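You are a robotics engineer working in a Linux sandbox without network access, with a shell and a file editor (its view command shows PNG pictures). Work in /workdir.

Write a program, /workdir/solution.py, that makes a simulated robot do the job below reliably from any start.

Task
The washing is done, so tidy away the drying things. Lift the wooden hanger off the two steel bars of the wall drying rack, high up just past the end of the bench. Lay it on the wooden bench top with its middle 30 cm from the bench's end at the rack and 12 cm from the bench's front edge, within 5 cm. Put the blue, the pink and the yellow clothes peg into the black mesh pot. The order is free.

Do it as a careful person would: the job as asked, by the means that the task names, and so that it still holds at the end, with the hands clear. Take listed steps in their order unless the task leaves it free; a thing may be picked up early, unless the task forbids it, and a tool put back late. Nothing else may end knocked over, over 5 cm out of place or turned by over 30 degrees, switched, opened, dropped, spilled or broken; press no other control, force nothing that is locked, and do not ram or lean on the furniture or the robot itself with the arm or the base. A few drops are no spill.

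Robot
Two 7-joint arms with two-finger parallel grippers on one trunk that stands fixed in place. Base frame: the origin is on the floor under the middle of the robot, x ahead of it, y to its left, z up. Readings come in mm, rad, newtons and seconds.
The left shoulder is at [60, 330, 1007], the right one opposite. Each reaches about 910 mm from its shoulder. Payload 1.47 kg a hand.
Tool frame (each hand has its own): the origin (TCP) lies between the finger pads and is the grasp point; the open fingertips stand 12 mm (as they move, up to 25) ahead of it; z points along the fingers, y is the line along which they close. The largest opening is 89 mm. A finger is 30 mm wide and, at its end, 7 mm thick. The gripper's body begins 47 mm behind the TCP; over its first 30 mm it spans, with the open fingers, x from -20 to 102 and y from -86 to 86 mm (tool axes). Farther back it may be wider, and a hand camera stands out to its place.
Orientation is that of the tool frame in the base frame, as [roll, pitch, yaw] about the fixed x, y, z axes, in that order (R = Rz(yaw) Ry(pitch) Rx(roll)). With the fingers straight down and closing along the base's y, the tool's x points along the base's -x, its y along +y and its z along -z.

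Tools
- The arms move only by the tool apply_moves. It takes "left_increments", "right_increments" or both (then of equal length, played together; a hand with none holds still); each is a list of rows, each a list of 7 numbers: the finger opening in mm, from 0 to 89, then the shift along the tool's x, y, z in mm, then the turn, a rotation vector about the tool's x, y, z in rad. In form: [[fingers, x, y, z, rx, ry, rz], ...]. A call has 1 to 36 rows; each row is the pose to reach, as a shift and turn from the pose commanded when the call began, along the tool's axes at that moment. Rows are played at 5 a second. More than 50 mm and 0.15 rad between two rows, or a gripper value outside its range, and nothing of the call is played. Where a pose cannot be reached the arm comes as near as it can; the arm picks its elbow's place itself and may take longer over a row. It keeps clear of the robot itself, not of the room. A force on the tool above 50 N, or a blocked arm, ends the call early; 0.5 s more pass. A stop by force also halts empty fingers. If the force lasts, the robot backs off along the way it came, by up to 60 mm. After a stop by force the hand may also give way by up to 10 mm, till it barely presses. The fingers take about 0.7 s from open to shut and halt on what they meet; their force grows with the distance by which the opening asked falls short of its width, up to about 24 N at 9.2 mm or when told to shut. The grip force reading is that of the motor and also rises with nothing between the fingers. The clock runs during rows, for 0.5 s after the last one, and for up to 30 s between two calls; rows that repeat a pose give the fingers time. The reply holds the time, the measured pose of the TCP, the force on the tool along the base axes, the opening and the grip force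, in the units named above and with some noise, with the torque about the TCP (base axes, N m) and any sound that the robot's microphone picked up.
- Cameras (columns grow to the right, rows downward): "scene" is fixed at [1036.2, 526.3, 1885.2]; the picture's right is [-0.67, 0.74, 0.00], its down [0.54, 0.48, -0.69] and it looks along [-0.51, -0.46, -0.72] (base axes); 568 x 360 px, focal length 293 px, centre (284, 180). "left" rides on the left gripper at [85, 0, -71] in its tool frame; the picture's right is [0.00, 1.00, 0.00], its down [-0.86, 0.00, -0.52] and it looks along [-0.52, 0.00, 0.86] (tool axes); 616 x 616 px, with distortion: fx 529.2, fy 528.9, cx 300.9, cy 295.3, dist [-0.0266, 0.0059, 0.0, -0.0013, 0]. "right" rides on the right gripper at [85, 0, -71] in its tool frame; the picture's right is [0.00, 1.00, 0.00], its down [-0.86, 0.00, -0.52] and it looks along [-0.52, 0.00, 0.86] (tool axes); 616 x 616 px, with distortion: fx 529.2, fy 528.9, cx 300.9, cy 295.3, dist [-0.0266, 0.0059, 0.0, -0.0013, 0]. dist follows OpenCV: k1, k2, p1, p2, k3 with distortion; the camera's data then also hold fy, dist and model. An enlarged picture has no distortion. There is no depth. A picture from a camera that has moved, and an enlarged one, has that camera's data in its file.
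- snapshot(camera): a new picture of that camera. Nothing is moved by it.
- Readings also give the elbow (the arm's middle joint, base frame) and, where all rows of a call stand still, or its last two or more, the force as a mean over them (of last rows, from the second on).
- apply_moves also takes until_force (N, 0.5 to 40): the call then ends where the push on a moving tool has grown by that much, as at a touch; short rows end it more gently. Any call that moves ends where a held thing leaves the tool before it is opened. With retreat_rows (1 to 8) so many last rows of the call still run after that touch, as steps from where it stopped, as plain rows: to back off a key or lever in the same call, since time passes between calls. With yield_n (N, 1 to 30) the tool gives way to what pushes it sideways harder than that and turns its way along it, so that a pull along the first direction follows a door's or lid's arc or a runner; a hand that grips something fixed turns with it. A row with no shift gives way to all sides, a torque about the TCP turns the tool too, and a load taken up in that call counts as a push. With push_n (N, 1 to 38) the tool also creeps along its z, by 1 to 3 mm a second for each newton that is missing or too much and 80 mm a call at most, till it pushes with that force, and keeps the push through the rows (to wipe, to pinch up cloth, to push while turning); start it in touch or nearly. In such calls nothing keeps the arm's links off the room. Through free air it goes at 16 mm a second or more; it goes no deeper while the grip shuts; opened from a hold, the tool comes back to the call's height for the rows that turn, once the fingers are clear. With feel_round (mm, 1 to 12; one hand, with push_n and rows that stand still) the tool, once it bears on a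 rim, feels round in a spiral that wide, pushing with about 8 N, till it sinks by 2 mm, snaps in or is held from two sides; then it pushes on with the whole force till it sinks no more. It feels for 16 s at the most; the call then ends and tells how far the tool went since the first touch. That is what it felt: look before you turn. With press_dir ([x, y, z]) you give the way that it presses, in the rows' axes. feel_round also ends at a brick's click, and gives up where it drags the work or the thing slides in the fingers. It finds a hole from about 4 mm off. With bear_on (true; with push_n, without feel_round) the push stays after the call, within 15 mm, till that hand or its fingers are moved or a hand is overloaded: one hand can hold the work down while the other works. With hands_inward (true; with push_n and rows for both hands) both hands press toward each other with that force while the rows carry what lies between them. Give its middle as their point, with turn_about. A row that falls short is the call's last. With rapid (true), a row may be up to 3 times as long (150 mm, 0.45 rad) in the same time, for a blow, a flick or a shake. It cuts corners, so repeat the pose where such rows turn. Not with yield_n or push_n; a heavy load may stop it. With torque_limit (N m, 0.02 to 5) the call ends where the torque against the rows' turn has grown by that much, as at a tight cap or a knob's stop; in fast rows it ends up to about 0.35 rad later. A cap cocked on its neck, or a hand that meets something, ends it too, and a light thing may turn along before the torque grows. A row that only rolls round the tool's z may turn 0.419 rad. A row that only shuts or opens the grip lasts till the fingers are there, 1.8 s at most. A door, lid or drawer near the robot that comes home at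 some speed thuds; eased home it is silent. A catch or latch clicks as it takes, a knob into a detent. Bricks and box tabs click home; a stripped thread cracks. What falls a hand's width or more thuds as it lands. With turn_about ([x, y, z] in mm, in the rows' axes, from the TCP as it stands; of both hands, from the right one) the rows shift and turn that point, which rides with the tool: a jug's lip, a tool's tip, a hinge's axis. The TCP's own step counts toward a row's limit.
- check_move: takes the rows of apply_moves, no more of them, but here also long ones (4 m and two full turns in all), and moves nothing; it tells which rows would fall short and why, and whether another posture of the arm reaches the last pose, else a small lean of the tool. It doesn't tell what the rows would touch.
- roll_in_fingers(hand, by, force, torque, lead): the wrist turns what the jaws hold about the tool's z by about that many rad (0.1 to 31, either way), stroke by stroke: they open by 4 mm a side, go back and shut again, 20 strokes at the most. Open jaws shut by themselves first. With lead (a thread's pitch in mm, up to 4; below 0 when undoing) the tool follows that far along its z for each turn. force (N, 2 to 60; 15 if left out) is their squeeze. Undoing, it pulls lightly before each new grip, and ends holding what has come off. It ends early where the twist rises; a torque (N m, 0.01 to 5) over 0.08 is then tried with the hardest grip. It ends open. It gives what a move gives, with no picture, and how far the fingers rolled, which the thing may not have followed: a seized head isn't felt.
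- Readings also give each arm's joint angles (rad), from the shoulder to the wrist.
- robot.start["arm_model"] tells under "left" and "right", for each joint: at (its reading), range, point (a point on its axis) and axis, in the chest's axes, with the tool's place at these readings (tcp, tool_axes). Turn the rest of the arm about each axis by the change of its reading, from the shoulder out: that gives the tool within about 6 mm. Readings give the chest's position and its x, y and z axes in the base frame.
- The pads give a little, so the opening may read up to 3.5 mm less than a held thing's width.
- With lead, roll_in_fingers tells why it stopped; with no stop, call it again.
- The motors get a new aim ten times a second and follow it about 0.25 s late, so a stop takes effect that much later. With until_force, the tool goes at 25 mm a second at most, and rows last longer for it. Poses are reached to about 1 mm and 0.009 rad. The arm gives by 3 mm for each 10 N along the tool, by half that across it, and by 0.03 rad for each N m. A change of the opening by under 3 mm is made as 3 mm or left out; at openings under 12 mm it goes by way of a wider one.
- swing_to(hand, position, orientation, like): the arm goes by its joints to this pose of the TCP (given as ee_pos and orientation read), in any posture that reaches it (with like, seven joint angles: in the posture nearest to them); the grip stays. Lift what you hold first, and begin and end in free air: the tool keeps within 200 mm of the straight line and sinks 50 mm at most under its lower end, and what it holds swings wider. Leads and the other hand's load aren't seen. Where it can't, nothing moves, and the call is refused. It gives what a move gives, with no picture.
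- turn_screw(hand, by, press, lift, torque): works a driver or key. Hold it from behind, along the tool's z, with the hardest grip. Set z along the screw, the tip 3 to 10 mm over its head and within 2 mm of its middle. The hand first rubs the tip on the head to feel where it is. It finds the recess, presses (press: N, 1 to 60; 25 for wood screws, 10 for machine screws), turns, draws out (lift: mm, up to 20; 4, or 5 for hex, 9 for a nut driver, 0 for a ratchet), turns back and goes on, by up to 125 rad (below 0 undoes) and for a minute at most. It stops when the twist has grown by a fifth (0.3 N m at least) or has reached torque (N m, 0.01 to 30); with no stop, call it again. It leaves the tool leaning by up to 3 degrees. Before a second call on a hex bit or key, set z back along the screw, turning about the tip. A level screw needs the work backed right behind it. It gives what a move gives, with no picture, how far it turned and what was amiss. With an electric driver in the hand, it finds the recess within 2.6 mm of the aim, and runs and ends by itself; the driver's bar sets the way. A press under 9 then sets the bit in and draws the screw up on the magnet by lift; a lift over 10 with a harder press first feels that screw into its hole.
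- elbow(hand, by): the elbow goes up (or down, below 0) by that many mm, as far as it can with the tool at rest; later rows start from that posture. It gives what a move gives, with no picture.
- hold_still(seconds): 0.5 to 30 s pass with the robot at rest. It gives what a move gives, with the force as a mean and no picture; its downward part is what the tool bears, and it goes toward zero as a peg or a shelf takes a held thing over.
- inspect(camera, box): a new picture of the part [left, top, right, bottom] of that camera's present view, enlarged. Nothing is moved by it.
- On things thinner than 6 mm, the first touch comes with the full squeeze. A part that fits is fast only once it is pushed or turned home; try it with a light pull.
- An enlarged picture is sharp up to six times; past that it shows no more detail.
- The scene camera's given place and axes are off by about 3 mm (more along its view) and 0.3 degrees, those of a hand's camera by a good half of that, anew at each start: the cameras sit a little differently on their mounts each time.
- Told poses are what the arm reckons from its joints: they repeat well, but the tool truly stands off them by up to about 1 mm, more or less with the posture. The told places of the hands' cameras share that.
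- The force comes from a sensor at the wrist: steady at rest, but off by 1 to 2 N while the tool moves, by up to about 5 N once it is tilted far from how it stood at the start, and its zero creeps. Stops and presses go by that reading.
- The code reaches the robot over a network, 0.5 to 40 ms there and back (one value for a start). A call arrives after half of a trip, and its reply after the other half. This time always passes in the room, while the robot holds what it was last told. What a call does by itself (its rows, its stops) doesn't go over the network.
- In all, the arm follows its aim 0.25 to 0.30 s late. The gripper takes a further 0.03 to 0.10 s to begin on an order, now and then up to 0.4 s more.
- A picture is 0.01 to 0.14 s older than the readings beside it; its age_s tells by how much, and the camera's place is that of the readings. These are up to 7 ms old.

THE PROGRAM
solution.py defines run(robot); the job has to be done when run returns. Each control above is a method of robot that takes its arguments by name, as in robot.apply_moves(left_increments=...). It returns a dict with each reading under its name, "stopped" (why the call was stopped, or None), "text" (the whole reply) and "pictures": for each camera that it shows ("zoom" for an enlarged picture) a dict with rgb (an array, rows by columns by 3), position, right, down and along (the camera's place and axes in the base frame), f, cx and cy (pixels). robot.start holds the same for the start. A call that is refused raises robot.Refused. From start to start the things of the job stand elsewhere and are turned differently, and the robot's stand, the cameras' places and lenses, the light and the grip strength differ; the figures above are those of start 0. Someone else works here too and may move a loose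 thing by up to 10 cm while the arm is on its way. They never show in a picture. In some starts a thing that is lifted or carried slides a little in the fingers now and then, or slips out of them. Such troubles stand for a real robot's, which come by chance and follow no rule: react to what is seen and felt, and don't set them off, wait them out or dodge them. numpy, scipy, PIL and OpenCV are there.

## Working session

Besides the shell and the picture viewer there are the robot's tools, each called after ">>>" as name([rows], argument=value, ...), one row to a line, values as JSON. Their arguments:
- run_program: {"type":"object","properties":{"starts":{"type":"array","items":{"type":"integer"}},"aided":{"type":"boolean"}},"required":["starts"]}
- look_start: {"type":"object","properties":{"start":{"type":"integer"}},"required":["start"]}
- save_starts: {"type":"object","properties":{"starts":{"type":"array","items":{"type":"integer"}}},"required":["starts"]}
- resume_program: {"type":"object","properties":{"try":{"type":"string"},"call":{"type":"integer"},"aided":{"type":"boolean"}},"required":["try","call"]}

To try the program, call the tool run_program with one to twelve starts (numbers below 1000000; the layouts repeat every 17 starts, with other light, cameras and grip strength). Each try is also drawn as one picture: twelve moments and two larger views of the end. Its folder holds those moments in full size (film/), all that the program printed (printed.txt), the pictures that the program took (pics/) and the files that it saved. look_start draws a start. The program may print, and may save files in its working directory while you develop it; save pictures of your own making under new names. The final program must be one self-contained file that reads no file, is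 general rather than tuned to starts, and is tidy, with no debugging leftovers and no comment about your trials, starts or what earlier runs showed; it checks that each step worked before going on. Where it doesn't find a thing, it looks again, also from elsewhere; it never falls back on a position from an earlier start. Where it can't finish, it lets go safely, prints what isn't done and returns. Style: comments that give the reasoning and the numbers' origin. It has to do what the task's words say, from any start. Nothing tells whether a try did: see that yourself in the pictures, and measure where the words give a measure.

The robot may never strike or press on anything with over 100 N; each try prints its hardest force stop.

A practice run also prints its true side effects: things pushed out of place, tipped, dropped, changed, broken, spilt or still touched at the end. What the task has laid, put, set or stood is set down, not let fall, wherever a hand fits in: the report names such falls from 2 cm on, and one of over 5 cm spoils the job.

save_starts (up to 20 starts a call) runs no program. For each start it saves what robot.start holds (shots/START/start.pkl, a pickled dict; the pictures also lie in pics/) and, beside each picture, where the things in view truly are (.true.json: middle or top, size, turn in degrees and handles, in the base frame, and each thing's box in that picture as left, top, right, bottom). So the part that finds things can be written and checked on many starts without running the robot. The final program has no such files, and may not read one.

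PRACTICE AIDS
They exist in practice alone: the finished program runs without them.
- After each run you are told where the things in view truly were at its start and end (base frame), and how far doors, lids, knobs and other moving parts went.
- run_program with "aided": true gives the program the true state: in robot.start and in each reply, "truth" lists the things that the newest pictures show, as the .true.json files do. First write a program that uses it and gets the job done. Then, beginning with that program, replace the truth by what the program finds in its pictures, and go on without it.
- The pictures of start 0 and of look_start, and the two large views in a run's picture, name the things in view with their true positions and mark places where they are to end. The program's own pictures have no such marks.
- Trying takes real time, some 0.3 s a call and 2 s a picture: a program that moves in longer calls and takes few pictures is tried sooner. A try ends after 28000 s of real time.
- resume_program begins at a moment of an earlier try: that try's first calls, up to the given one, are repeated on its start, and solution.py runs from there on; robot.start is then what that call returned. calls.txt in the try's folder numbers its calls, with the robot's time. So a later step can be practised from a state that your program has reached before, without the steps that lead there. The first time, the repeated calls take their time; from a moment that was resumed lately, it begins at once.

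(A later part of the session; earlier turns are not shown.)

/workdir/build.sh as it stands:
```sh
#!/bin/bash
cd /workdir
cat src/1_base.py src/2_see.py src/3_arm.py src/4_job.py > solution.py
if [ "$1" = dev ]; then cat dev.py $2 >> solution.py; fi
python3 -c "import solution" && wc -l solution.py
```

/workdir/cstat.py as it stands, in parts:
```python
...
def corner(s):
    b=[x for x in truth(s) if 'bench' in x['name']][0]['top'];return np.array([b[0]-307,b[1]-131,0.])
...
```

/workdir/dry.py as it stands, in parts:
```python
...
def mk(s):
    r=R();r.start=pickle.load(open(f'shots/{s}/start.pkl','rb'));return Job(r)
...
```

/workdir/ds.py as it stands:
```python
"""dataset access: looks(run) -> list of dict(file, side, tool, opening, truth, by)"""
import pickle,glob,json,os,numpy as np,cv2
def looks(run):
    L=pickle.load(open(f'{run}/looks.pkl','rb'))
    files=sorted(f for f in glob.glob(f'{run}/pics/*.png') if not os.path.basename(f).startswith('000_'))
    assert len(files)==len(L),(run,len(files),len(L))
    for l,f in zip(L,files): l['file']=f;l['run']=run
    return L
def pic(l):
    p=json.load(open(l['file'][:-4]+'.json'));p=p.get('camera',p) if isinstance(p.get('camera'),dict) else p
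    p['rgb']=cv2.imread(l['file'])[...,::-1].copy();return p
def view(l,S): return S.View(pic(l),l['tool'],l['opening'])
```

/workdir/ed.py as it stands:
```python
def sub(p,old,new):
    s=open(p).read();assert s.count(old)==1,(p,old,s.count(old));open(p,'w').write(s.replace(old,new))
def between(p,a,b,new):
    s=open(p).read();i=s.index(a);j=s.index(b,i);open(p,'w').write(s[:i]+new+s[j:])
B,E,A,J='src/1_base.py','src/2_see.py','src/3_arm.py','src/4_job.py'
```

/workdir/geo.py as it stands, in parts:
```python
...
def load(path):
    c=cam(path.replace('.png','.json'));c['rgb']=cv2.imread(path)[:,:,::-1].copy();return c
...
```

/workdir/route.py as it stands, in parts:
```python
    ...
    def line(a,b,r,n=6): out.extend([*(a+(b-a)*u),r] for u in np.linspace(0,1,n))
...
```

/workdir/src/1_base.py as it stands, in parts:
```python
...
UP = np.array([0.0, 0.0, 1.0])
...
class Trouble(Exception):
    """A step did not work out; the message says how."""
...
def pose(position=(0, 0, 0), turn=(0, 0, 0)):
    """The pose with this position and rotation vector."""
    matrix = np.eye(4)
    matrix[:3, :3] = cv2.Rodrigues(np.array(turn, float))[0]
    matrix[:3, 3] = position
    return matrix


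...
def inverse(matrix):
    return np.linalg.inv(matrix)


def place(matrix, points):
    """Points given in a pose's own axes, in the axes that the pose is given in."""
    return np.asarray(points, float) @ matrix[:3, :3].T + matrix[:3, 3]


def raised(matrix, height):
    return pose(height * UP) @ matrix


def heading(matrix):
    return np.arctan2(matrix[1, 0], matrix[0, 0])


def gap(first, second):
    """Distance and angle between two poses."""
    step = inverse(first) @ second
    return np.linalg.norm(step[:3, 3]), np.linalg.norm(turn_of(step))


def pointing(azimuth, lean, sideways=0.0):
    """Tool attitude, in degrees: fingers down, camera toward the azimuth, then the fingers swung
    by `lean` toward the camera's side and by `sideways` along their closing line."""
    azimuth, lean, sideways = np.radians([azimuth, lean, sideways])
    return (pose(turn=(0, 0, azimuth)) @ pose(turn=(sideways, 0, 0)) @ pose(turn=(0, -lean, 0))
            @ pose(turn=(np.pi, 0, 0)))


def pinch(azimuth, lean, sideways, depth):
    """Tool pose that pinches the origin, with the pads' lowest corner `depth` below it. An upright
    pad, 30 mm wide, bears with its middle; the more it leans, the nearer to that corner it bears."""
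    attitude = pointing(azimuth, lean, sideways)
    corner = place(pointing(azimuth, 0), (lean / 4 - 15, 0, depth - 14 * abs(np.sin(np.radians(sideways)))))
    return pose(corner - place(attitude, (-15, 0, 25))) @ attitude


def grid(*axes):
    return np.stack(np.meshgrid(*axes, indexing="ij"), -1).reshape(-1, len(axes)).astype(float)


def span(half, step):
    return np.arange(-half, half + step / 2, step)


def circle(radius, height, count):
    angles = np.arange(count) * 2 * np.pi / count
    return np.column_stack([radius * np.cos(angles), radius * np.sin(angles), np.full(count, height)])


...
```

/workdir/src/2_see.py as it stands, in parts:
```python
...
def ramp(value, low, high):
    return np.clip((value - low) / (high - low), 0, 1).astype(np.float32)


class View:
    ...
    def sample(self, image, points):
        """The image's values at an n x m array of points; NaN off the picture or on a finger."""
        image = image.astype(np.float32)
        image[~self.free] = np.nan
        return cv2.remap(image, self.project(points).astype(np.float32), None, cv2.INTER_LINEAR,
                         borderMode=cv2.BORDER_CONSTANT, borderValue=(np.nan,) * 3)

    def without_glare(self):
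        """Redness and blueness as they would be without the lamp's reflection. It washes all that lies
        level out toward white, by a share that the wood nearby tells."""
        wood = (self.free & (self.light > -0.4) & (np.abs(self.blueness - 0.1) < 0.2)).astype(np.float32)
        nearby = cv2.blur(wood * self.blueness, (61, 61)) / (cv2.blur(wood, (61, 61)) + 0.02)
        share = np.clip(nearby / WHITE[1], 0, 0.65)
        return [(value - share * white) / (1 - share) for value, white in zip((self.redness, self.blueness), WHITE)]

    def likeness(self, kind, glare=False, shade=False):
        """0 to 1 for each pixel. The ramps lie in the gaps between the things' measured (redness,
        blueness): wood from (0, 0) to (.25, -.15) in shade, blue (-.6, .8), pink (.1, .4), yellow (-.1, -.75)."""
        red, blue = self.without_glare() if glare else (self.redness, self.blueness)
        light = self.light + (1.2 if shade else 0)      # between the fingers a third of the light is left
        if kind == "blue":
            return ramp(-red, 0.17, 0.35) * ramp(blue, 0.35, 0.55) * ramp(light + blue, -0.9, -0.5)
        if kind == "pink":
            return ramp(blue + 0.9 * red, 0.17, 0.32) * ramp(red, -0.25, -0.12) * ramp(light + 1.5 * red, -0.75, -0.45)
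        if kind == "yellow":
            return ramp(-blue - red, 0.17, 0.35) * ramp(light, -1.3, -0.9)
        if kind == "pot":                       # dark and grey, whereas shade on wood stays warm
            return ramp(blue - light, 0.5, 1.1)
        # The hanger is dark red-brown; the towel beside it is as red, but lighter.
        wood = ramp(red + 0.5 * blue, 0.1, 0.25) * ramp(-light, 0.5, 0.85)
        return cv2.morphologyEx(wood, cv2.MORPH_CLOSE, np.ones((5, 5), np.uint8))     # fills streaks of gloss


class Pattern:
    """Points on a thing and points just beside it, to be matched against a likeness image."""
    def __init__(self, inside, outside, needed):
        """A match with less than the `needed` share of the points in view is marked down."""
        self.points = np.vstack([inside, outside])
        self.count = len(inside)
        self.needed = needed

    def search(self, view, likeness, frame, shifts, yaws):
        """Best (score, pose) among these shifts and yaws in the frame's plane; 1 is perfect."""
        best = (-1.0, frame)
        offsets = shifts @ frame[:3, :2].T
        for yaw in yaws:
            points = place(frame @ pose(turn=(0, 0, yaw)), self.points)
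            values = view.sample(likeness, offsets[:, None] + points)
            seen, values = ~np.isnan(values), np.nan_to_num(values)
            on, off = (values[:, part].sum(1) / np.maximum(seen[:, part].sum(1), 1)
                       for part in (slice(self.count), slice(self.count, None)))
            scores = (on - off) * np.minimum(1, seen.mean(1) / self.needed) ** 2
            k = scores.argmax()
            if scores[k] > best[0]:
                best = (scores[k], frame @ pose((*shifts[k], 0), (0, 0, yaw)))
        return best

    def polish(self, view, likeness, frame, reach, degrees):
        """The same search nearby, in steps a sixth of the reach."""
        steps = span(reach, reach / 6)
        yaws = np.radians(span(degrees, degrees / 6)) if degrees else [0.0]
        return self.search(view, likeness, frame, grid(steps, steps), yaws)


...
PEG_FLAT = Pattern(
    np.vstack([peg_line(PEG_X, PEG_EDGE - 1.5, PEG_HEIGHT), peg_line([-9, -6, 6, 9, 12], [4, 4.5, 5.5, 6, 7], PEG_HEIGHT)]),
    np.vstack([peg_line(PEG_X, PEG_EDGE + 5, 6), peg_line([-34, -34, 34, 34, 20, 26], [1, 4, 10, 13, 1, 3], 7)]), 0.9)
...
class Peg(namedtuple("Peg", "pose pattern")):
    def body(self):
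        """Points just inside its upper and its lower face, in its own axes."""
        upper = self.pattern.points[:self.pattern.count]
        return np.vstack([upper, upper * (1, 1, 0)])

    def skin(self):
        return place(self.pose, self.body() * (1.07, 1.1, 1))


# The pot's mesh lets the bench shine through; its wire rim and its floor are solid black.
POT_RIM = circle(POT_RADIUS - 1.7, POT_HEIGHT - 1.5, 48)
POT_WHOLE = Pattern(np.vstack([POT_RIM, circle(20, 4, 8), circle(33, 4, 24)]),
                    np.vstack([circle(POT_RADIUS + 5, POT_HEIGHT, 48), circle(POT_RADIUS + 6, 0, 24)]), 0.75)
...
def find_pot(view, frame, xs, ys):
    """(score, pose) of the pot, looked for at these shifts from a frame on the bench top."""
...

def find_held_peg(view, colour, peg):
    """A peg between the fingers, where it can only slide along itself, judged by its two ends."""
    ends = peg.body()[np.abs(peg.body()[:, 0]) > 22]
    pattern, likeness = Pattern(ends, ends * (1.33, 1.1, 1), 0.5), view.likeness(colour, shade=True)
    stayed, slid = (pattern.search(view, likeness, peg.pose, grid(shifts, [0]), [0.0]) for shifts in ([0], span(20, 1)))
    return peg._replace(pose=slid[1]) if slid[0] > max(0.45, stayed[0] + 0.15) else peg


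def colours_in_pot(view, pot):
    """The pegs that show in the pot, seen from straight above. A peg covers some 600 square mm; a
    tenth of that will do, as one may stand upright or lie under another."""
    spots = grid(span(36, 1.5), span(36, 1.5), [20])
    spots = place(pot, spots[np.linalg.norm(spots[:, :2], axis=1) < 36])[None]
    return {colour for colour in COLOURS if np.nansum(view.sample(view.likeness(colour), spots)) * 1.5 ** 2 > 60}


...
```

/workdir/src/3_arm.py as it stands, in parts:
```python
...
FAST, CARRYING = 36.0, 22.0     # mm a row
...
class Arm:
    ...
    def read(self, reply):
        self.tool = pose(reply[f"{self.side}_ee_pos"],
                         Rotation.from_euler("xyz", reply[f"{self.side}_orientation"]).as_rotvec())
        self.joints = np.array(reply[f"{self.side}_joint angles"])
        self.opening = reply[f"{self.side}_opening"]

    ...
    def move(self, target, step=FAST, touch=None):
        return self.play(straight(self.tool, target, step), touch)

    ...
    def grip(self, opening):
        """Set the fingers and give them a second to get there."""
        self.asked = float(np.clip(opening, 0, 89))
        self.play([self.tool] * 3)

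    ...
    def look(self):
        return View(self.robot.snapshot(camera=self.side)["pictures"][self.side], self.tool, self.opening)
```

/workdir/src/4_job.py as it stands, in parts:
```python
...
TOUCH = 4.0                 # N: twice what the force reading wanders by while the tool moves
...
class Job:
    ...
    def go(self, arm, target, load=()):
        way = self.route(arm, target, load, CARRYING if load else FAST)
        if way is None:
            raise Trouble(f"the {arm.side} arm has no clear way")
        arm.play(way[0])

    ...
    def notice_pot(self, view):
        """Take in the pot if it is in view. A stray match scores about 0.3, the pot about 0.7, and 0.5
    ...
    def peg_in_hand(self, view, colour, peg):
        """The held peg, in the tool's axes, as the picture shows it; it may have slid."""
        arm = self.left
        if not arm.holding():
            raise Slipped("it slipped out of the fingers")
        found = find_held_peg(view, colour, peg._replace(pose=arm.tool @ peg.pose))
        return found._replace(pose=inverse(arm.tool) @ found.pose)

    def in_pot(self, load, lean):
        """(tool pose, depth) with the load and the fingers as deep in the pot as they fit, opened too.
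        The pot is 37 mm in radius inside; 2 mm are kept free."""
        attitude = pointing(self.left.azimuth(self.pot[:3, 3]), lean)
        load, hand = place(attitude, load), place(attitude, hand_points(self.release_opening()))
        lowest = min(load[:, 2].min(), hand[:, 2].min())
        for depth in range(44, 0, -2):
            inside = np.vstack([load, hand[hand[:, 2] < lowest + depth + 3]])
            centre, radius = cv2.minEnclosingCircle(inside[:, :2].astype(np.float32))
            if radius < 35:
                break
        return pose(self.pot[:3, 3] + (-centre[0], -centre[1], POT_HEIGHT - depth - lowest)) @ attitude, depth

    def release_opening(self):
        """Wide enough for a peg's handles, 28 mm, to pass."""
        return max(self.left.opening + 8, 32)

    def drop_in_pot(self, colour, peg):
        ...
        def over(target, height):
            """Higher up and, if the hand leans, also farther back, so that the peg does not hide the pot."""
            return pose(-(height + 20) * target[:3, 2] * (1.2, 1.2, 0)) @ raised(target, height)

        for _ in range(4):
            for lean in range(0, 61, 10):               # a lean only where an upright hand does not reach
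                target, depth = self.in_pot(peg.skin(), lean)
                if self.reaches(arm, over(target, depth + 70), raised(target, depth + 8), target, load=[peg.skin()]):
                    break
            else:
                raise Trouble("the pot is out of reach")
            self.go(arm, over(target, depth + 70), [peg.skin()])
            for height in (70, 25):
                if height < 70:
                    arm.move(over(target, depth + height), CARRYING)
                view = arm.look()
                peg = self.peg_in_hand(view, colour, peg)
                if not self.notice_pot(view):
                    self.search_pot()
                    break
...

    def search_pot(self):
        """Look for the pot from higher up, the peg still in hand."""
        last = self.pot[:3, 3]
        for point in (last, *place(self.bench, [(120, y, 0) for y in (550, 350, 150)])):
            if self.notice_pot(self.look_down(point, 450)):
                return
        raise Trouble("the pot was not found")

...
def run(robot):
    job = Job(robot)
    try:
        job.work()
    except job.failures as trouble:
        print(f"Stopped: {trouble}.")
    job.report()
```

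View /workdir/pics/m.png

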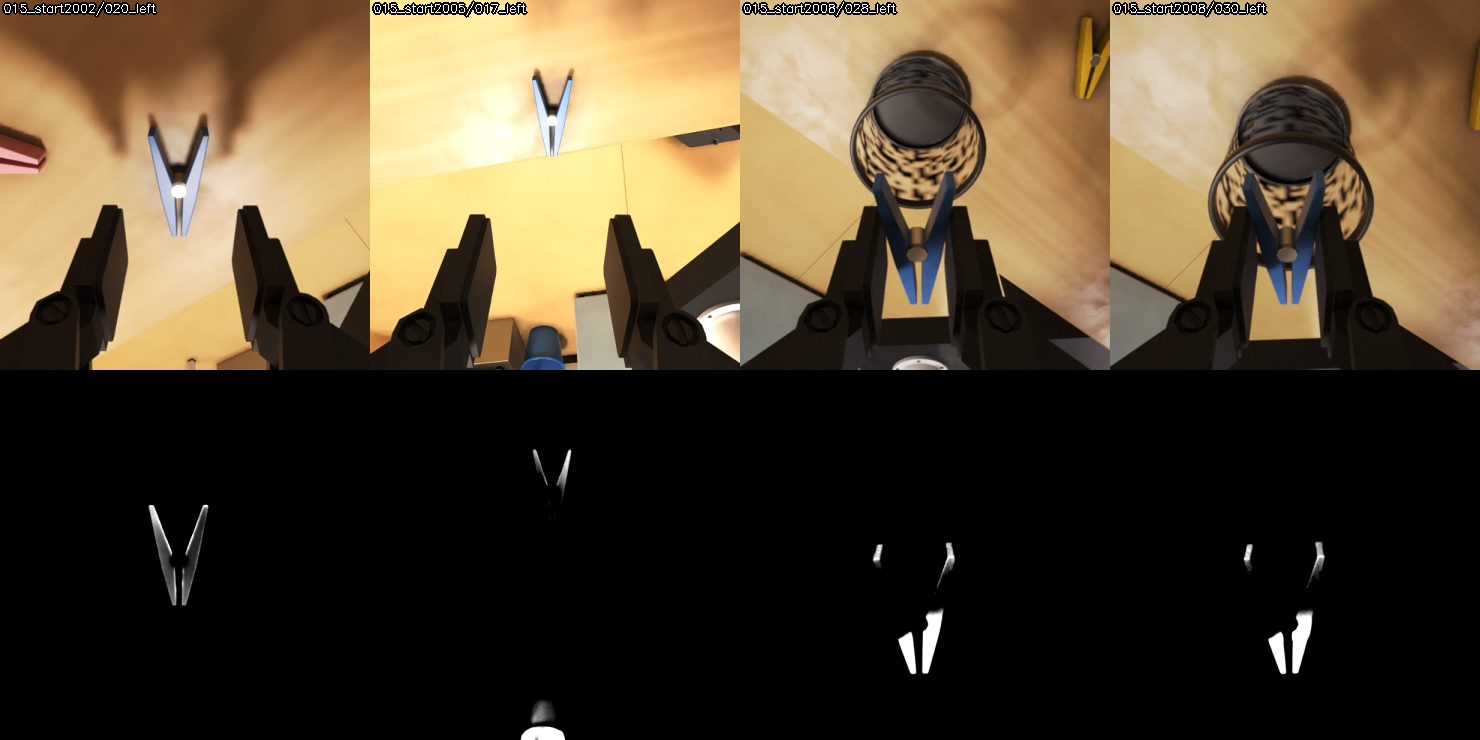

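```bash
cd /workdir && cat > gl.py <<'EOF'
"""glare-corrected colours of pegs' tops in close looks, by true colour"""
import ds,solution as S,cv2,numpy as np,glob,sys,pickle
from multiprocessing import Pool
cv2.setNumThreads(1)
def one(run):
    L=ds.looks(run);out=[];first={}
    for l in L:
        if l['side']!='left' or not l['truth'] or l['by'][0] not in('look_down','pick_peg'): continue
        v=ds.view(l,S);r,b=v.without_glare();pot=[t['centre'] for t in l['truth'] if t['name']=='pen pot']
        for t in l['truth']:
            if t['name']!='clothes peg' or t['centre'][2]>856: continue
            P=S.pose((*t['centre'][:2],850),(0,0,np.radians(t['yaw'])));pts=S.place(P,S.PEG_FLAT.points[:S.PEG_FLAT.count])[None]
            if np.isnan(v.sample(r,pts)).any(): continue
            # settle the small camera error on colourfulness
            c=np.hypot(r,b).astype('f4');P=S.PEG_FLAT.polish(v,c,P,3,0)[1];pts=S.place(P,S.PEG_FLAT.points[:S.PEG_FLAT.count])[None]
            m=[float(np.nanmedian(v.sample(x,pts))) for x in (r,b,v.light,v.redness,v.blueness)]
            out.append((run[5:],l['n'],l['by'][0],tuple(t['centre']),m))
    return out
if __name__=='__main__':
    R=sum(Pool(2).map(one,sorted(sum([glob.glob(f'runs/{a}_*') for a in sys.argv[1:]],[])),1),[]);pickle.dump(R,open('gl.pkl','wb'))
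    im=np.full((800,900,3),255,'u1');g={}
    for x in R: g.setdefault((x[0],x[3]),[]).append(x[4])
    for x in R:
        m=np.median(g[x[0],x[3]],0);col=(255,0,0) if m[0]<-.25 and m[1]>0 else (200,0,255) if m[1]>0 else (0,170,200)
        cv2.circle(im,(int(550+400*x[4][0]),int(400-250*x[4][1])),2 if x[2]=='look_down' else 4,col,1)
    for u in np.arange(-1.2,.9,.2): cv2.putText(im,f'{u:.1f}',(int(540+400*u),790),0,.4,0);cv2.line(im,(int(550+400*u),0),(int(550+400*u),800),(220,)*3)
    for u in np.arange(-1.4,1.6,.2): cv2.putText(im,f'{u:.1f}',(0,int(400-250*u)),0,.4,0);cv2.line(im,(30,int(400-250*u)),(900,int(400-250*u)),(220,)*3)
    cv2.imwrite('pics/m.png',im)
    for x in R:
        if x[4][1]>0 and -.38<x[4][0]<-.08: print(x[:3],np.round(x[4],2))
EOF
python3 gl.py 010_start[1234] 011 012 013 014 015 2>&1 | tail -32
```

```text
('011_start24', 15, 'pick_peg') [-0.37  0.6  -0.12 -0.3   0.53]
('011_start25', 13, 'pick_peg') [-0.36  0.56 -0.11 -0.31  0.51]
('011_start25', 15, 'pick_peg') [-0.33  0.51 -0.1  -0.32  0.48]
('011_start26', 13, 'pick_peg') [-0.33  0.53 -1.38 -0.32  0.53]
('012_start30', 15, 'pick_peg') [-0.37  0.54  0.05 -0.26  0.45]
('012_start33', 13, 'pick_peg') [-0.29  0.55 -0.02 -0.23  0.46]
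('012_start33', 15, 'pick_peg') [-0.34  0.52 -0.03 -0.27  0.47]
('013_start1002', 13, 'pick_peg') [-0.31  0.56 -0.01 -0.23  0.46]
('013_start1002', 15, 'pick_peg') [-0.37  0.55 -0.01 -0.3   0.49]
('014_start1011', 15, 'pick_peg') [-0.38  0.57 -0.14 -0.32  0.52]
('014_start1011', 17, 'pick_peg') [-0.37  0.55 -0.13 -0.31  0.49]
('015_start1011', 13, 'pick_peg') [-0.38  0.58 -0.15 -0.33  0.53]
('015_start1011', 15, 'pick_peg') [-0.36  0.55 -0.13 -0.31  0.49]
('015_start2002', 13, 'pick_peg') [-0.3   0.6  -0.06 -0.24  0.5 ]
('015_start2002', 15, 'pick_peg') [-0.25  0.51  0.03 -0.2   0.44]
('015_start2004', 15, 'pick_peg') [-0.38  0.57 -0.15 -0.33  0.52]
('015_start2005', 13, 'pick_peg') [-0.18  0.57 -0.02 -0.16  0.47]
('015_start2007', 5, 'look_down') [-0.3   0.73 -0.31 -0.28  0.66]
('015_start2007', 9, 'look_down') [-0.36  0.75 -0.5  -0.36  0.75]
('015_start2007', 55, 'pick_peg') [-0.28  0.72 -0.98 -0.28  0.7 ]
```

View /workdir/pics/m.png

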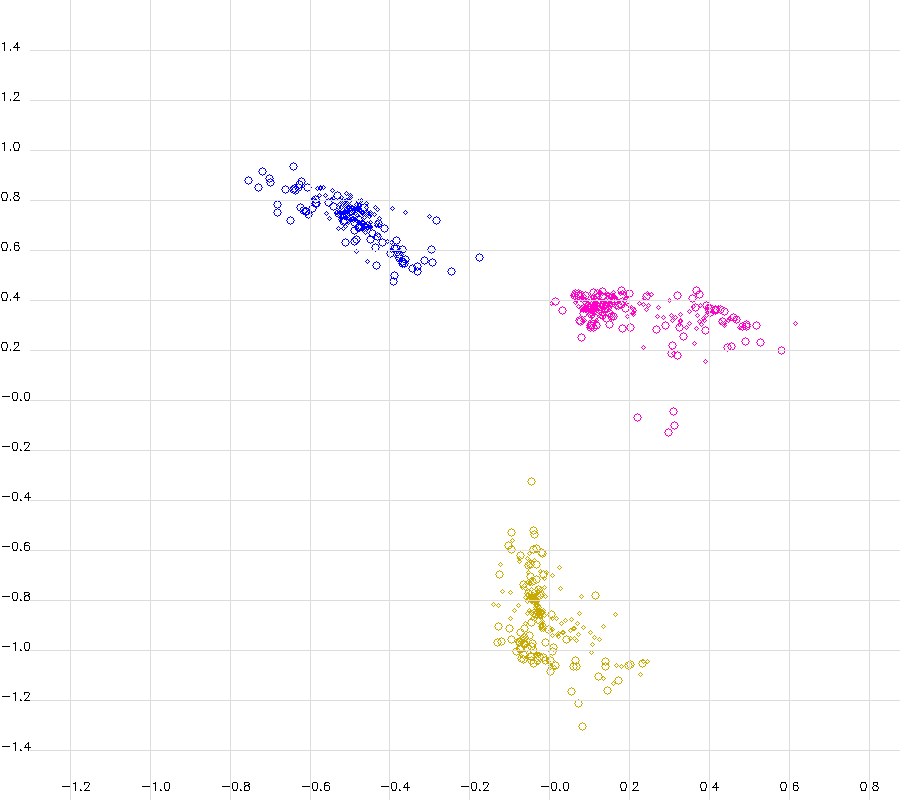

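```bash
cd /workdir && python3 - <<'EOF'
from ed import *
sub(E,"return ramp(-red, 0.17, 0.35) * ramp(blue, 0.35, 0.55) * ramp(light + blue, -0.9, -0.5)","return ramp(blue - red, 0.52, 0.74) * ramp(-red, 0.06, 0.18) * ramp(light + blue, -0.9, -0.5)")
sub(E,"ramp(red, -0.25, -0.12)","ramp(red, -0.14, -0.04)")
EOF
./build.sh; python3 tp.py 010_start[1234] 011_start2[3467] 012 014_start100 015 | cut -c1-130 | tail -40
cat > tpot.py <<'EOF'
"""colours in the pot: area per colour against the number of pegs truly in it; pot error against score"""
import ds,solution as S,cv2,numpy as np,glob,sys,pickle
from cstat import corner
from multiprocessing import Pool
cv2.setNumThreads(1)
def one(run):
    s=int(run.split('start')[1])%17;B=S.pose(corner(s)+850*S.UP,(0,0,-np.pi/4));o=[];E=[]
    for l in ds.looks(run):
        pot=[t['centre'] for t in l['truth'] or [] if t['name']=='pen pot']
        if not pot or not('look_into_pot' in l['by'] or l['by'][0]=='drop_in_pot' or 'sweep' in l['by']): continue
        v=ds.view(l,S);P=S.pose((*pot[0][:2],850));sc,f=S.find_pot(v,P,S.span(12,4),S.span(12,4))
        kind='into' if 'look_into_pot' in l['by'] else 'drop' if l['by'][0]=='drop_in_pot' else 'sweep';E.append((kind,sc,*(f-P)[:2,3],run,l['n']))
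        if kind=='into':
            sp=S.grid(S.span(36,1.5),S.span(36,1.5),[20]);sp=S.place(f,sp[np.linalg.norm(sp[:,:2],axis=1)<36])[None]
            o.append('/'.join(f'{np.nansum(v.sample(v.likeness(c),sp))*2.25:.0f}' for c in S.COLOURS))
    return run[5:]+' '+'  '.join(o),E
if __name__=='__main__':
    R=Pool(2).map(one,sorted(sum([glob.glob(f'runs/{a}_*') for a in sys.argv[1:]],[])),1)
    for o,_ in R: print(o)
    E=sum([e for _,e in R],[]);pickle.dump(E,open('pot.pkl','wb'))
    for k in('sweep','into','drop'):
        for lo,hi in((.38,.52),(.52,.62),(.62,.72),(.72,.82),(.82,1.1)):
            e=np.array([np.hypot(x[2],x[3]) for x in E if x[0]==k and lo<=x[1]<hi])
            if len(e): print(k,lo,len(e),f'median {np.median(e):.1f} p90 {np.percentile(e,90):.1f} max {e.max():.1f}')
EOF
python3 tpot.py 012 015
```

```text
1197 solution.py
CLOSE 012_start28/017_left.png ['blue'] [-3.6 -2.3] -0 px[294. 199.] dist4
CLOSE 012_start28/017_left.png ['yellow'] [-5.6 -3.4] -2 px[276. 431.] dist152
CLOSE 012_start28/041_left.png ['yellow'] [-2.7 -2.3] -0 px[308. 202.] dist6
CLOSE 012_start28/066_left.png ['pink'] [-3.3 -2.4] -0 px[295. 198.] dist4
CLOSE 012_start29/017_left.png ['pink'] [-10.   -3.6] -0 px[535. 272.] dist125
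CLOSE 012_start29/020_left.png ['blue'] [-1.2 -3.3] -0 px[293. 303.] dist3
CLOSE 012_start29/044_left.png ['pink'] [-1.  -3.4] -0 px[295. 194.] dist4
CLOSE 012_start29/047_left.png ['pink'] [-1.4 -3.8] -0 px[290. 297.] dist4
CLOSE 012_start29/069_left.png ['yellow'] [2.9 3.3] 0 px[300. 195.] dist3
CLOSE 012_start29/072_left.png ['yellow'] [3.4 3.5] 0 px[289. 295.] dist4
CLOSE 012_start31/020_left.png ['blue'] [-2.7  2.6] -0 px[310. 291.] dist4
FALSE 012_start31/084_left.png pink [687. 321.] flat
CLOSE 012_start33/017_left.png ['blue'] [ 3. -2.] -1 px[296. 195.] dist2
CLOSE 012_start42/043_left.png ['pink'] [ 3.3 -1.2] -1 px[298. 306.] dist2
CLOSE 015_start2001/017_left.png ['pink'] [-7.6 -1.2] 1 px[535. 274.] dist126
OFF 015_start2002/031_left.png ['pink'] [-9.6  1.7] -1
CLOSE 015_start2002/039_left.png ['blue'] [-3.7  3.3] -0 px[303. 505.] dist99
CLOSE 015_start2006/017_left.png ['yellow'] [-0.3  4.4] -7 px[428. 322.] dist98
MISS 015_start2007/011_left.png look_down [555.0, 128.0, 855.0] px[518. 255.]
CLOSE 015_start2007/043_left.png ['blue'] [-4.9 -4.7] 1 px[347. 466.] dist185
CLOSE 015_start2007/043_left.png ['yellow'] [-3.4  1.8] 0 px[297. 196.] dist2
CLOSE 015_start2007/046_left.png ['yellow'] [-4.8  1.4] -1 px[306. 291.] dist4
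CLOSE 015_start2008/017_left.png ['blue'] [1.9 3.2] -0 px[300. 196.] dist2
CLOSE 015_start2008/017_left.png ['pink'] [-2.8 -4.8] 0 px[553. 203.] dist119
CLOSE 015_start2008/020_left.png ['blue'] [2.4 3. ] -0 px[313. 303.] dist3
CLOSE 015_start2008/053_left.png ['pink'] [-1.7 -3.1] 0 px[303. 201.] dist5
CLOSE 015_start2008/056_left.png ['pink'] [-0.9 -3.5] 0 px[313. 304.] dist4
CLOSE 015_start2009/017_left.png ['blue'] [-2.3  3.1] -0 px[295. 268.] dist2
MISS 015_start2009/017_left.png pick_peg [511.0, -56.0, 855.0] px[561. 181.]
CLOSE 015_start2009/020_left.png ['blue'] [-2.4  3.1] -0 px[291. 341.] dist3
hits 365 err mean [-0.4 -0.3 -0.1] max [10.   4.8  7. ] t41
012_start28 737/20/0  222/9/1015  22/793/909
012_start29 797/11/0  616/888/0  33/813/1199
012_start30 709/10/0  483/863/0  240/429/889
012_start31 683/7/0  203/753/0  58/691/953
012_start32 761/7/0  709/14/1085  169/765/896
012_start33 338/8/0  270/336/0  229/306/273
012_start42 704/8/0  517/958/0  303/772/353
015_start1011 744/13/0  461/539/0  24/326/742
015_start2001 762/28/0  763/384/0  383/272/752
015_start2002 0/693/0  0/702/690  758/549/133
015_start2003 705/23/0  430/765/0  264/407/920
015_start2004 704/6/0  418/2/825  262/799/220
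015_start2005 0/712/0  0/303/728  729/96/418
015_start2006 693/67/0  367/32/725  72/936/377
015_start2007 0/876/0  0/403/767  756/431/313
015_start2008 791/14/0  428/774/0  206/451/835
015_start2009 713/5/0  413/5/773  85/801/521
015_start2010 0/727/0  0/370/779  837/266/663
015_start2011 233/22/0  182/10/256  3/1080/117
sweep 0.38 2 median 1.5 p90 1.6 max 1.6
sweep 0.52 5 median 2.7 p90 3.7 max 3.8
sweep 0.62 25 median 1.7 p90 3.8 max 5.3
sweep 0.72 38 median 2.1 p90 3.7 max 5.1
sweep 0.82 12 median 1.9 p90 2.8 max 2.8
into 0.62 13 median 1.9 p90 2.9 max 3.1
into 0.72 41 median 1.7 p90 3.4 max 4.6
into 0.82 3 median 2.7 p90 4.4 max 4.8
drop 0.52 13 median 1.9 p90 2.5 max 3.2
drop 0.62 53 median 2.0 p90 2.8 max 3.3
drop 0.72 32 median 2.1 p90 3.6 max 4.0
drop 0.82 16 median 1.5 p90 3.6 max 3.8
```

```bash
cd /workdir && cat > tih2.py <<'EOF'
"""cache of in-hand looks: view, true pose, colour; then try estimators"""
import ds,solution as S,numpy as np,glob,sys,cv2,pickle,re
from multiprocessing import Pool
cv2.setNumThreads(1);np.set_printoptions(precision=1,suppress=True,linewidth=200)
def cases(run):
    log=open(run+'/log.txt').read().split('\n');col={};grip={}
    for x in log:
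        if x.startswith('>> put_away'): c=x.split()[-1]
        m=re.match(r'\s+choose_grip (blue|pink|yellow) \(\[(.*?)\] rot\[(.*?)\]',x)
        if m: g=np.array(m[3].split(),float)
        m=re.match(r'\s+\[(\d+)\] snap',x)
        if m and 'c' in dir() and 'g' in dir(): col[int(m[1])]=c;grip[int(m[1])]=g
    for l in ds.looks(run):
        if l['by'][0]!='drop_in_pot': continue
        T=[t for t in l['truth'] if t['name']=='clothes peg' and np.linalg.norm(t['centre']-l['tool'][:3,3])<60]
        if not T: continue
        t=T[0];c=S.place(S.inverse(l['tool']),t['centre']);lean=abs(grip[l['n']][1])
        flip=np.cos(np.radians(t['yaw'])-S.heading(l['tool']))<0
        P=l['tool']@S.pose((c[0],0,c[2]))@S.inverse(S.pointing(180*flip,lean))@S.pose((0,0,-5))
        yield l,P,col[l['n']],lean,c
def one(run):
    o=[]
    for l,P,col,lean,c in cases(run):
        v=ds.view(l,S);e=[(S.inverse(P)@S.find_held_peg(v,col,S.Peg(P@S.pose((sh,0,0)),S.PEG_FLAT)).pose)[0,3] for sh in (-12,-3,0,3,12)]
        o.append((run[5:],l['n'],col,lean,c,np.array(e)))
    return o
if __name__=='__main__':
    R=sum(Pool(2).map(one,sorted(sum([glob.glob(f'runs/{a}_*') for a in sys.argv[1:]],[])),1),[])
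    E=np.abs([r[5] for r in R]);print(len(R),'median',np.median(E,0),'p90',np.percentile(E,90,0),'max',E.max(0),'n>6',(E>6).sum(0))
    for r in R:
        if np.abs(r[5][1:4]).max()>6: print(*r)
    print('true x in tool, upright:',np.percentile([r[4][0] for r in R if r[3]==0],[0,5,50,95,100]))
EOF
python3 tih2.py 011_start2[3467] 012 013 014_start100 015
```

```text
150 median [2. 3. 0. 3. 2.] p90 [12.  3.  4.  3. 12.] max [30. 16. 16. 16. 30.] n>6 [29  6  6  6 31]
012_start29 21 blue 0.0 [ 0.8 -0.3 21.4] [-15. -15. -15. -15.  12.]
012_start29 23 blue 0.0 [ 0.2 -0.9 21. ] [-12. -14. -14. -14.  12.]
012_start33 42 pink 14.0 [-2.4 -0.4 23.9] [-16. -16. -16. -16.  12.]
013_start1003 91 pink 0.0 [ 3.4  2.7 22.9] [-6. -3. -6. -6. -6.]
015_start2002 36 pink 0.0 [-2.8  1.2 21.9] [6. 6. 6. 3. 6.]
015_start2008 21 blue 0.0 [-2.7  0.9 20.9] [-12. -12. -12. -12.  12.]
015_start2008 23 blue 0.0 [-3.1  1.  20.8] [-11. -11. -11. -11.  12.]
true x in tool, upright: [-6.1 -2.7  0.   3.4  4.7]
```

```bash
cd /workdir && python3 - <<'EOF'
from ed import *
between(E,"    def search(self, view, likeness, frame, shifts, yaws):","    def polish",'''    def scores(self, view, likeness, frame, shifts, yaw=0.0):
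        """How well it matches at each of these shifts in the frame's plane; 1 is perfect."""
        points = place(frame @ pose(turn=(0, 0, yaw)), self.points)
        values = view.sample(likeness, (shifts @ frame[:3, :2].T)[:, None] + points)
        seen, values = ~np.isnan(values), np.nan_to_num(values)
        on, off = (values[:, part].sum(1) / np.maximum(seen[:, part].sum(1), 1)
                   for part in (slice(self.count), slice(self.count, None)))
        return (on - off) * np.minimum(1, seen.mean(1) / self.needed) ** 2

    def search(self, view, likeness, frame, shifts, yaws):
        """The best (score, pose) among these shifts and yaws."""
        table = np.array([self.scores(view, likeness, frame, shifts, yaw) for yaw in yaws])
        row, column = np.unravel_index(table.argmax(), table.shape)
        return table.max(), frame @ pose((*shifts[column], 0), (0, 0, yaws[row]))

''')
between(E,"def find_held_peg(view, colour, peg):","def colours_in_pot",'''def find_held_peg(view, colour, peg):
    """A peg between the fingers, where it can only slide along itself. Its middle is in deep shade, so
    it counts as having slid only if both of its ends fit clearly better elsewhere."""
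    body, likeness, shifts = peg.body(), view.likeness(colour, shade=True), grid(span(20, 1), [0])
    scores = np.min([Pattern(end, end * (1.33, 1.1, 1), 0.5).scores(view, likeness, peg.pose, shifts)
                     for end in (body[body[:, 0] < -22], body[body[:, 0] > 22])], axis=0)
    if scores.max() < max(0.3, scores[len(scores) // 2] + 0.2):
        return peg
    return peg._replace(pose=peg.pose @ pose((*shifts[scores.argmax()], 0)))


''')
sub(E,'''A peg covers some 600 square mm; a
    tenth of that will do, as one may stand upright or lie under another."""''','''A peg covers some 700 square mm; a
    seventh of that will do, as one may stand upright or lie under another."""''')
sub(E,"* 1.5 ** 2 > 60}","* 1.5 ** 2 > 100}")
EOF
./build.sh; python3 tih2.py 011_start2[3467] 012 013 014_start100 015
```

```text
1199 solution.py
150 median [4. 3. 0. 3. 4.] p90 [12.  4.  5.  4. 12.] max [12.  9.  9.  7. 12.] n>6 [50  5  4  3 52]
012_start29 44 pink 0.0 [ 1.2 -0.3 20.8] [-9. -9. -9.  3. -8.]
012_start32 23 blue 0.0 [-0.9 -1.  20.6] [6. 6. 6. 6. 6.]
013_start1003 91 pink 0.0 [ 3.4  2.7 22.9] [-6. -6. -6. -6. -6.]
015_start1011 21 blue 0.0 [-0.7 -0.1 21.1] [6. 6. 6. 3. 6.]
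015_start2006 23 blue 0.0 [-1.2 -0.2 22.9] [6. 6. 6. 6. 6.]
015_start2009 21 blue 14.0 [-5.1 -2.7 24.3] [7. 7. 7. 7. 7.]
015_start2009 23 blue 14.0 [-5.3 -2.6 23.8] [6. 6. 6. 6. 6.]
true x in tool, upright: [-6.1 -2.7  0.   3.4  4.7]
```

```bash
cd /workdir && python3 - <<'EOF'
from ed import *
between(E,"def find_held_peg(view, colour, peg):","def colours_in_pot",'''def find_held_peg(view, colour, peg):
    """A peg between the fingers, where it can only slide along itself. Its middle is in deep shade, so
    it counts as having slid only if both of its ends fit clearly better elsewhere."""
    likeness = cv2.dilate(view.likeness(colour, shade=True), np.ones((1, 21), np.uint8))    # 2 mm to each side
    upper, shifts, scores = peg.pattern.inside, grid(span(20, 1), [0]), []
    for side in (-1, 1):
        end = upper[side * upper[:, 0] > 22]
        if side * place(inverse(peg.pose), view.position)[0] > 30:      # the camera sees this end's lower edge
            end = end * (1, 1, 0)
        scores.append(Pattern(end, end + (8 * side, 0, 0), 0.5).scores(view, likeness, peg.pose, shifts))
    scores = np.min(scores, axis=0)
    if scores.max() < max(0.3, scores[len(scores) // 2] + 0.3):
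        return peg
    return peg._replace(pose=peg.pose @ pose((*shifts[scores.argmax()], 0)))


''')
sub(E,"        self.points = np.vstack([inside, outside])\n        self.count = len(inside)\n        self.needed = needed","        self.inside, self.points, self.needed = inside, np.vstack([inside, outside]), needed")
sub(E,"for part in (slice(self.count), slice(self.count, None)))","for part in (slice(len(self.inside)), slice(len(self.inside), None)))")
between(E,"    def body(self):","# The pot's mesh",'''    def skin(self):
        """Points round its upper and its lower face."""
        upper = self.pattern.inside * (1.07, 1.1, 1)
        return place(self.pose, np.vstack([upper, upper * (1, 1, 0)]))


''')
EOF
grep -n "\.count\|body()" src/*.py; ./build.sh; python3 tih2.py 011_start2[3467] 012 013 014_start100 015
```

```text
1199 solution.py
150 median [2. 2. 0. 3. 2.] p90 [12.  3.  3.  3. 12.] max [12.  6.  5.  5. 12.] n>6 [19  0  0  0 19]
true x in tool, upright: [-6.1 -2.7  0.   3.4  4.7]
```

```bash
cd /workdir && python3 - <<'EOF'
import glob,re
for run in sorted(glob.glob('runs/01[25]_*')):
    L=open(run+'/log.txt').read().split('\n');o=[];s=False
    for i,x in enumerate(L):
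        if x.startswith('>> drop_in_pot'): s=True;st=''
        if s and 'stopped in row' in x: st='T'
        m=re.search(r' l n5 \[ *([\d.]+) +([\d.]+) +([\d.]+) *\] op3[12]',x)
        if s and m: o.append(f'{st}{float(m[3]):.0f}');s=False
    print(run[5:],o)
EOF
```

```text
012_start28 ['938', '945', '944']
012_start29 ['T978', '940', '942']
012_start30 ['941', '941', '941']
012_start31 ['942', '941', '942']
012_start32 ['940', '941', '938']
012_start33 ['T972', 'T948', '944']
012_start42 ['947', 'T966']
015_start1011 ['945', 'T966', 'T965']
015_start2001 ['941', '941', '942']
015_start2002 ['940', '942', '941']
015_start2003 ['941', '941', '941']
015_start2004 ['942', '941', '942']
015_start2005 ['939', '944', '943']
015_start2006 ['942', '941', '941']
015_start2007 ['T972', 'T971', '944']
015_start2008 ['974', '941', '951']
015_start2009 ['T977', 'T967', '952']
015_start2010 ['938', '939', 'T973']
015_start2011 ['T973', '943', 'T966']
```

```bash
cd /workdir && cat > tin.py <<'EOF'
from dry import *
j=mk(8);j.bench=pose(corner(8)+850*UP,(0,0,-np.pi/4));j.pot=pose((817,330,850));L=j.left;L.opening=23.5
import inspect,textwrap
src=open('src/4_job.py').read();i=src.index('    def in_pot');f=textwrap.dedent(src[i:src.index('    def release_opening')])
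for R in (35,34,33):
    exec(f.replace('radius < 35',f'radius < {R}'))
    for end,gl in((0,0),(180,0),(180,28),(0,42)):
        g=raised(pinch(end,gl,0,3),5);load=Peg(inverse(g),PEG_FLAT).skin();o=f'R{R} end{end} grip{gl}:'
        for lean in range(0,61,10):
            t,d=in_pot(j,load,lean);P=place(t,load)-j.pot[:3,3];o+=f'  l{lean} d{d} r{np.hypot(P[:,0],P[:,1]).max():.1f}'
        print(o)
EOF
python3 tin.py
```

```text
R35 end0 grip0:  l0 d34 r32.0  l10 d36 r33.7  l20 d36 r34.9  l30 d32 r34.0  l40 d30 r33.7  l50 d28 r32.9  l60 d28 r33.9
R35 end180 grip0:  l0 d34 r32.0  l10 d36 r32.9  l20 d36 r34.1  l30 d36 r34.7  l40 d34 r34.8  l50 d32 r34.2  l60 d28 r33.1
R35 end180 grip28:  l0 d44 r33.3  l10 d44 r32.1  l20 d38 r32.6  l30 d30 r34.0  l40 d26 r33.5  l50 d26 r34.1  l60 d24 r34.0
R35 end0 grip42:  l0 d44 r31.9  l10 d44 r31.4  l20 d44 r32.0  l30 d36 r33.9  l40 d22 r33.3  l50 d22 r34.3  l60 d20 r34.9
R34 end0 grip0:  l0 d34 r32.0  l10 d36 r33.7  l20 d32 r33.7  l30 d32 r34.0  l40 d30 r33.7  l50 d28 r32.9  l60 d28 r33.9
R34 end180 grip0:  l0 d34 r32.0  l10 d36 r32.9  l20 d32 r32.8  l30 d32 r33.1  l40 d30 r32.9  l50 d28 r32.0  l60 d28 r33.1
R34 end180 grip28:  l0 d44 r33.3  l10 d44 r32.1  l20 d38 r32.6  l30 d26 r32.4  l40 d26 r33.5  l50 d22 r31.8  l60 d24 r34.0
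R34 end0 grip42:  l0 d44 r31.9  l10 d44 r31.4  l20 d44 r32.0  l30 d36 r33.9  l40 d22 r33.3  l50 d18 r32.2  l60 d18 r32.5
R33 end0 grip0:  l0 d34 r32.0  l10 d30 r32.8  l20 d26 r32.4  l30 d26 r32.4  l40 d26 r31.8  l50 d28 r32.9  l60 d26 r31.6
R33 end180 grip0:  l0 d34 r32.0  l10 d36 r32.9  l20 d32 r32.8  l30 d26 r31.5  l40 d30 r32.9  l50 d28 r32.0  l60 d26 r30.8
R33 end180 grip28:  l0 d40 r32.8  l10 d44 r32.1  l20 d38 r32.6  l30 d26 r32.4  l40 d22 r31.7  l50 d22 r31.8  l60 d22 r31.5
R33 end0 grip42:  l0 d44 r31.9  l10 d44 r31.4  l20 d44 r32.0  l30 d32 r32.3  l40 d18 r31.5  l50 d18 r32.2  l60 d18 r32.5
```

```bash
cd /workdir && cat > toff.py <<'EOF'
import glob,re,pickle,sys,numpy as np
for run in sorted(sum([glob.glob(f'runs/{a}_*') for a in sys.argv[1:]],[])):
    L=open(run+'/log.txt').read().split('\n');K={l['n']:l for l in pickle.load(open(run+'/looks.pkl','rb'))};o=[];s=False
    for i,x in enumerate(L):
        if x.startswith('>> drop_in_pot'): s=True;st=' '
        m=re.match(r'\s+\[(\d+)\] snap',x)
        if m: l=K[int(m[1])]
        if 'peg_in_hand' in x and 'err[' in x: pe=np.array(re.search(r'err\[(.*?)\]',x)[1].split(),float)
        if 'find_pot' in x and 'err[' in x: est=np.array(re.search(r', \[(.*?)\]',x)[1].split(),float)
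        if s and 'stopped in row' in x: st='T'
        m=re.search(r' l n5 \[ *([\d.]+) +([\d.]+) +([\d.]+) *\] op3[12]',x)
        if s and m:
            s=False;p=np.array(m.groups(),float);T=l['truth'];t=min([t for t in T if t['name']=='clothes peg'],key=lambda t:np.linalg.norm(t['centre']-l['tool'][:3,3]));pot=[t for t in T if t['name']=='pen pot'][0]['centre']
            d=(np.array(t['centre'])+p-l['tool'][:3,3]-pot)[:2];lean=np.degrees(np.arccos(-l['tool'][2,2]))
            o.append(f"{st}{p[2]:.0f} l{lean:2.0f} {'H' if abs(t['yaw'])<90 else 'J'} t{t['tilt']:2d} off{d[0]:5.1f},{d[1]:5.1f} pot{est[0]-pot[0]:5.1f} peg{pe[0]:5.1f}")
    print(run[10:].ljust(4),' | '.join(o))
EOF
python3 toff.py 012 015
```

```text
tart28  938 l10 J t10 off  6.4,  1.9 pot  2.1 peg  0.0 |  945 l10 J t10 off  2.2,  1.5 pot  1.4 peg  2.4 |  944 l10 J t10 off  3.1,  1.9 pot  1.4 peg  1.6
tart29 T978 l 0 H t 1 off 10.1, -2.1 pot -0.8 peg -5.9 |  940 l 0 H t 0 off  0.1, -1.7 pot -0.4 peg -0.7 |  942 l 0 J t 0 off -2.1, -1.1 pot -1.1 peg  3.5
tart30  941 l 0 H t 1 off  0.9, -1.2 pot  1.3 peg -0.1 |  941 l 0 H t 0 off  0.7, -1.4 pot  1.7 peg -0.1 |  941 l 0 H t 0 off  0.5, -1.6 pot  1.4 peg  0.4
tart31  942 l 0 H t 0 off  0.5,  1.7 pot -1.6 peg -2.4 |  941 l 0 H t 0 off  0.0,  1.7 pot -1.2 peg -1.9 |  942 l 0 J t14 off -0.1,  1.8 pot -1.6 peg -2.9
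tart32  940 l 0 J t 1 off  1.0,  2.2 pot  1.4 peg  0.9 |  941 l 0 H t 0 off  0.5,  0.0 pot  1.1 peg  0.3 |  938 l10 J t 4 off  5.6, -1.4 pot  2.2 peg  0.6
tart33 T972 l10 H t10 off  3.2, -0.5 pot  1.9 peg  0.7 | T948 l10 J t 4 off  6.7, -1.2 pot  1.6 peg -1.2 |  944 l10 J t10 off  5.3, -0.8 pot  1.8 peg -0.6
tart42  947 l20 J t20 off  5.2, -0.1 pot  2.0 peg  1.0 | T966 l20 H t20 off  5.0,  0.0 pot  3.1 peg  2.5
tart1011  945 l20 J t20 off  4.0,  0.1 pot  1.2 peg  2.5 | T966 l20 H t20 off  4.2, -0.3 pot  2.0 peg  2.5 | T965 l20 H t20 off  4.4, -0.9 pot  1.5 peg  1.1
tart2001  941 l 0 H t 0 off  0.5,  1.2 pot  0.5 peg -0.6 |  941 l 0 H t 0 off  0.2,  0.5 pot  0.4 peg -0.7 |  942 l 0 J t 0 off  3.3,  0.0 pot  0.5 peg -2.6
tart2002  940 l 0 H t 0 off -1.1, -0.6 pot  1.1 peg  2.0 |  942 l 0 H t 0 off -0.8, -1.2 pot  0.7 peg  1.0 |  941 l 0 J t 0 off  1.8, -0.7 pot  1.1 peg -1.7
tart2003  941 l 0 H t 0 off  0.7,  1.2 pot  1.2 peg  0.4 |  941 l 0 H t 0 off -0.0,  1.7 pot  0.9 peg  0.3 |  941 l 0 J t14 off  0.1,  0.6 pot  0.9 peg -0.3
tart2004  942 l 0 J t 1 off  0.7,  0.4 pot -2.7 peg -3.8 |  941 l 0 H t 0 off -0.4, -0.6 pot -3.0 peg -3.3 |  942 l 0 J t14 off -2.5, -0.4 pot -3.1 peg -2.0
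tart2005  939 l10 J t 4 off  4.0, -1.4 pot -1.3 peg -1.2 |  944 l10 J t10 off  2.2,  0.6 pot -1.7 peg -1.2 |  943 l10 J t10 off  2.8,  0.9 pot -0.7 peg -0.7
tart2006  942 l 0 J t 0 off  1.4, -0.6 pot  1.9 peg  0.9 |  941 l 0 H t 0 off -0.4, -1.6 pot  1.4 peg  1.1 |  941 l 0 H t 0 off  0.6, -1.2 pot  2.0 peg  0.8
tart2007 T972 l10 H t10 off  3.8, -0.1 pot -0.2 peg -1.9 | T971 l10 H t11 off  4.3, -1.2 pot  0.3 peg -1.2 |  944 l10 J t10 off  5.5,  0.1 pot  1.6 peg -0.4
tart2008  974 l 0 H t 0 off 12.6,  0.2 pot  4.8 peg -4.1 |  941 l 0 J t 0 off -0.2,  3.1 pot  1.8 peg  2.1 |  951 l10 H t32 off -2.2,  2.7 pot  2.2 peg -2.3
tart2009 T977 l20 J t 6 off  8.1, -2.0 pot  0.3 peg -4.3 | T967 l20 H t21 off  3.6, -1.3 pot  0.5 peg  1.1 |  952 l20 H t20 off  2.3, -0.8 pot  0.7 peg  1.6
tart2010  938 l10 J t 4 off  3.7, -0.1 pot  2.0 peg  2.0 |  939 l10 J t10 off  4.9,  0.3 pot  2.5 peg  1.9 | T973 l10 H t10 off  3.9, -1.3 pot  3.5 peg  1.2
tart2011 T973 l10 H t10 off  5.3, -0.7 pot  1.0 peg -2.3 |  943 l10 J t10 off -0.8, -0.3 pot -0.9 peg  3.9 | T966 l10 H t33 off  2.4,  2.4 pot -1.4 peg -4.0
```

```bash
cd /workdir && python3 - <<'EOF'
from ed import *
sub(J,'''        The pot is 37 mm in radius inside; 2 mm are kept free."""''','''        The mouth is 36 mm in radius and a peg alone takes 32; the rest is kept for errors."""''')
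sub(J,"            if radius < 35:","            if radius < 32.5:")
between(J,"            self.go(arm, over(target, depth + 70), [peg.skin()])","    def search_pot",'''            hover = over(target, depth + 70)
            self.go(arm, hover, [peg.skin()])
            for height in (70, 25):
                if height < 70:
                    arm.move(over(target, depth + height), CARRYING)
                view = arm.look()
                peg = self.peg_in_hand(view, colour, peg)
                if not self.notice_pot(view):
                    self.search_pot()
                    break
                planned, (target, depth) = target, self.in_pot(peg.skin(), lean)
                if gap(raised(planned, (target - planned)[2, 3]), target)[0] > 8:
                    break
            else:
                arm.move(raised(target, depth + 8), CARRYING)
                if arm.move(target, touch=TOUCH - 1):
                    arm.move(raised(arm.tool, 3))
                arm.grip(self.release_opening())
                arm.move(raised(target, depth + 8), CARRYING)
                arm.move(hover)
                return
        raise Trouble("the pot keeps changing its place")

''')
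sub(J,"                if gap(raised(planned, (target - planned)[2, 3]), target)[0] > 8:","                if np.linalg.norm((target - planned)[:2, 3]) > 8:")
EOF
sed -i 's/for R in (35,34,33)/for R in (32.5,)/; s/radius < 35/radius < 32.5/' tin.py; python3 tin.py; ./build.sh dev
```

```text
R32.5 end0 grip0:  l0 d34 r32.0  l10 d24 r31.9  l20 d26 r32.4  l30 d26 r32.4  l40 d26 r31.8  l50 d24 r30.8  l60 d26 r31.6
R32.5 end180 grip0:  l0 d34 r32.0  l10 d30 r31.9  l20 d26 r31.5  l30 d26 r31.5  l40 d26 r30.9  l50 d28 r32.0  l60 d26 r30.8
R32.5 end180 grip28:  l0 d34 r32.4  l10 d44 r32.1  l20 d32 r31.8  l30 d26 r32.4  l40 d22 r31.7  l50 d22 r31.8  l60 d22 r31.5
R32.5 end0 grip42:  l0 d44 r31.9  l10 d44 r31.4  l20 d44 r32.0  l30 d32 r32.3  l40 d18 r31.5  l50 d18 r32.2  l60 d18 r32.5
1265 solution.py
```

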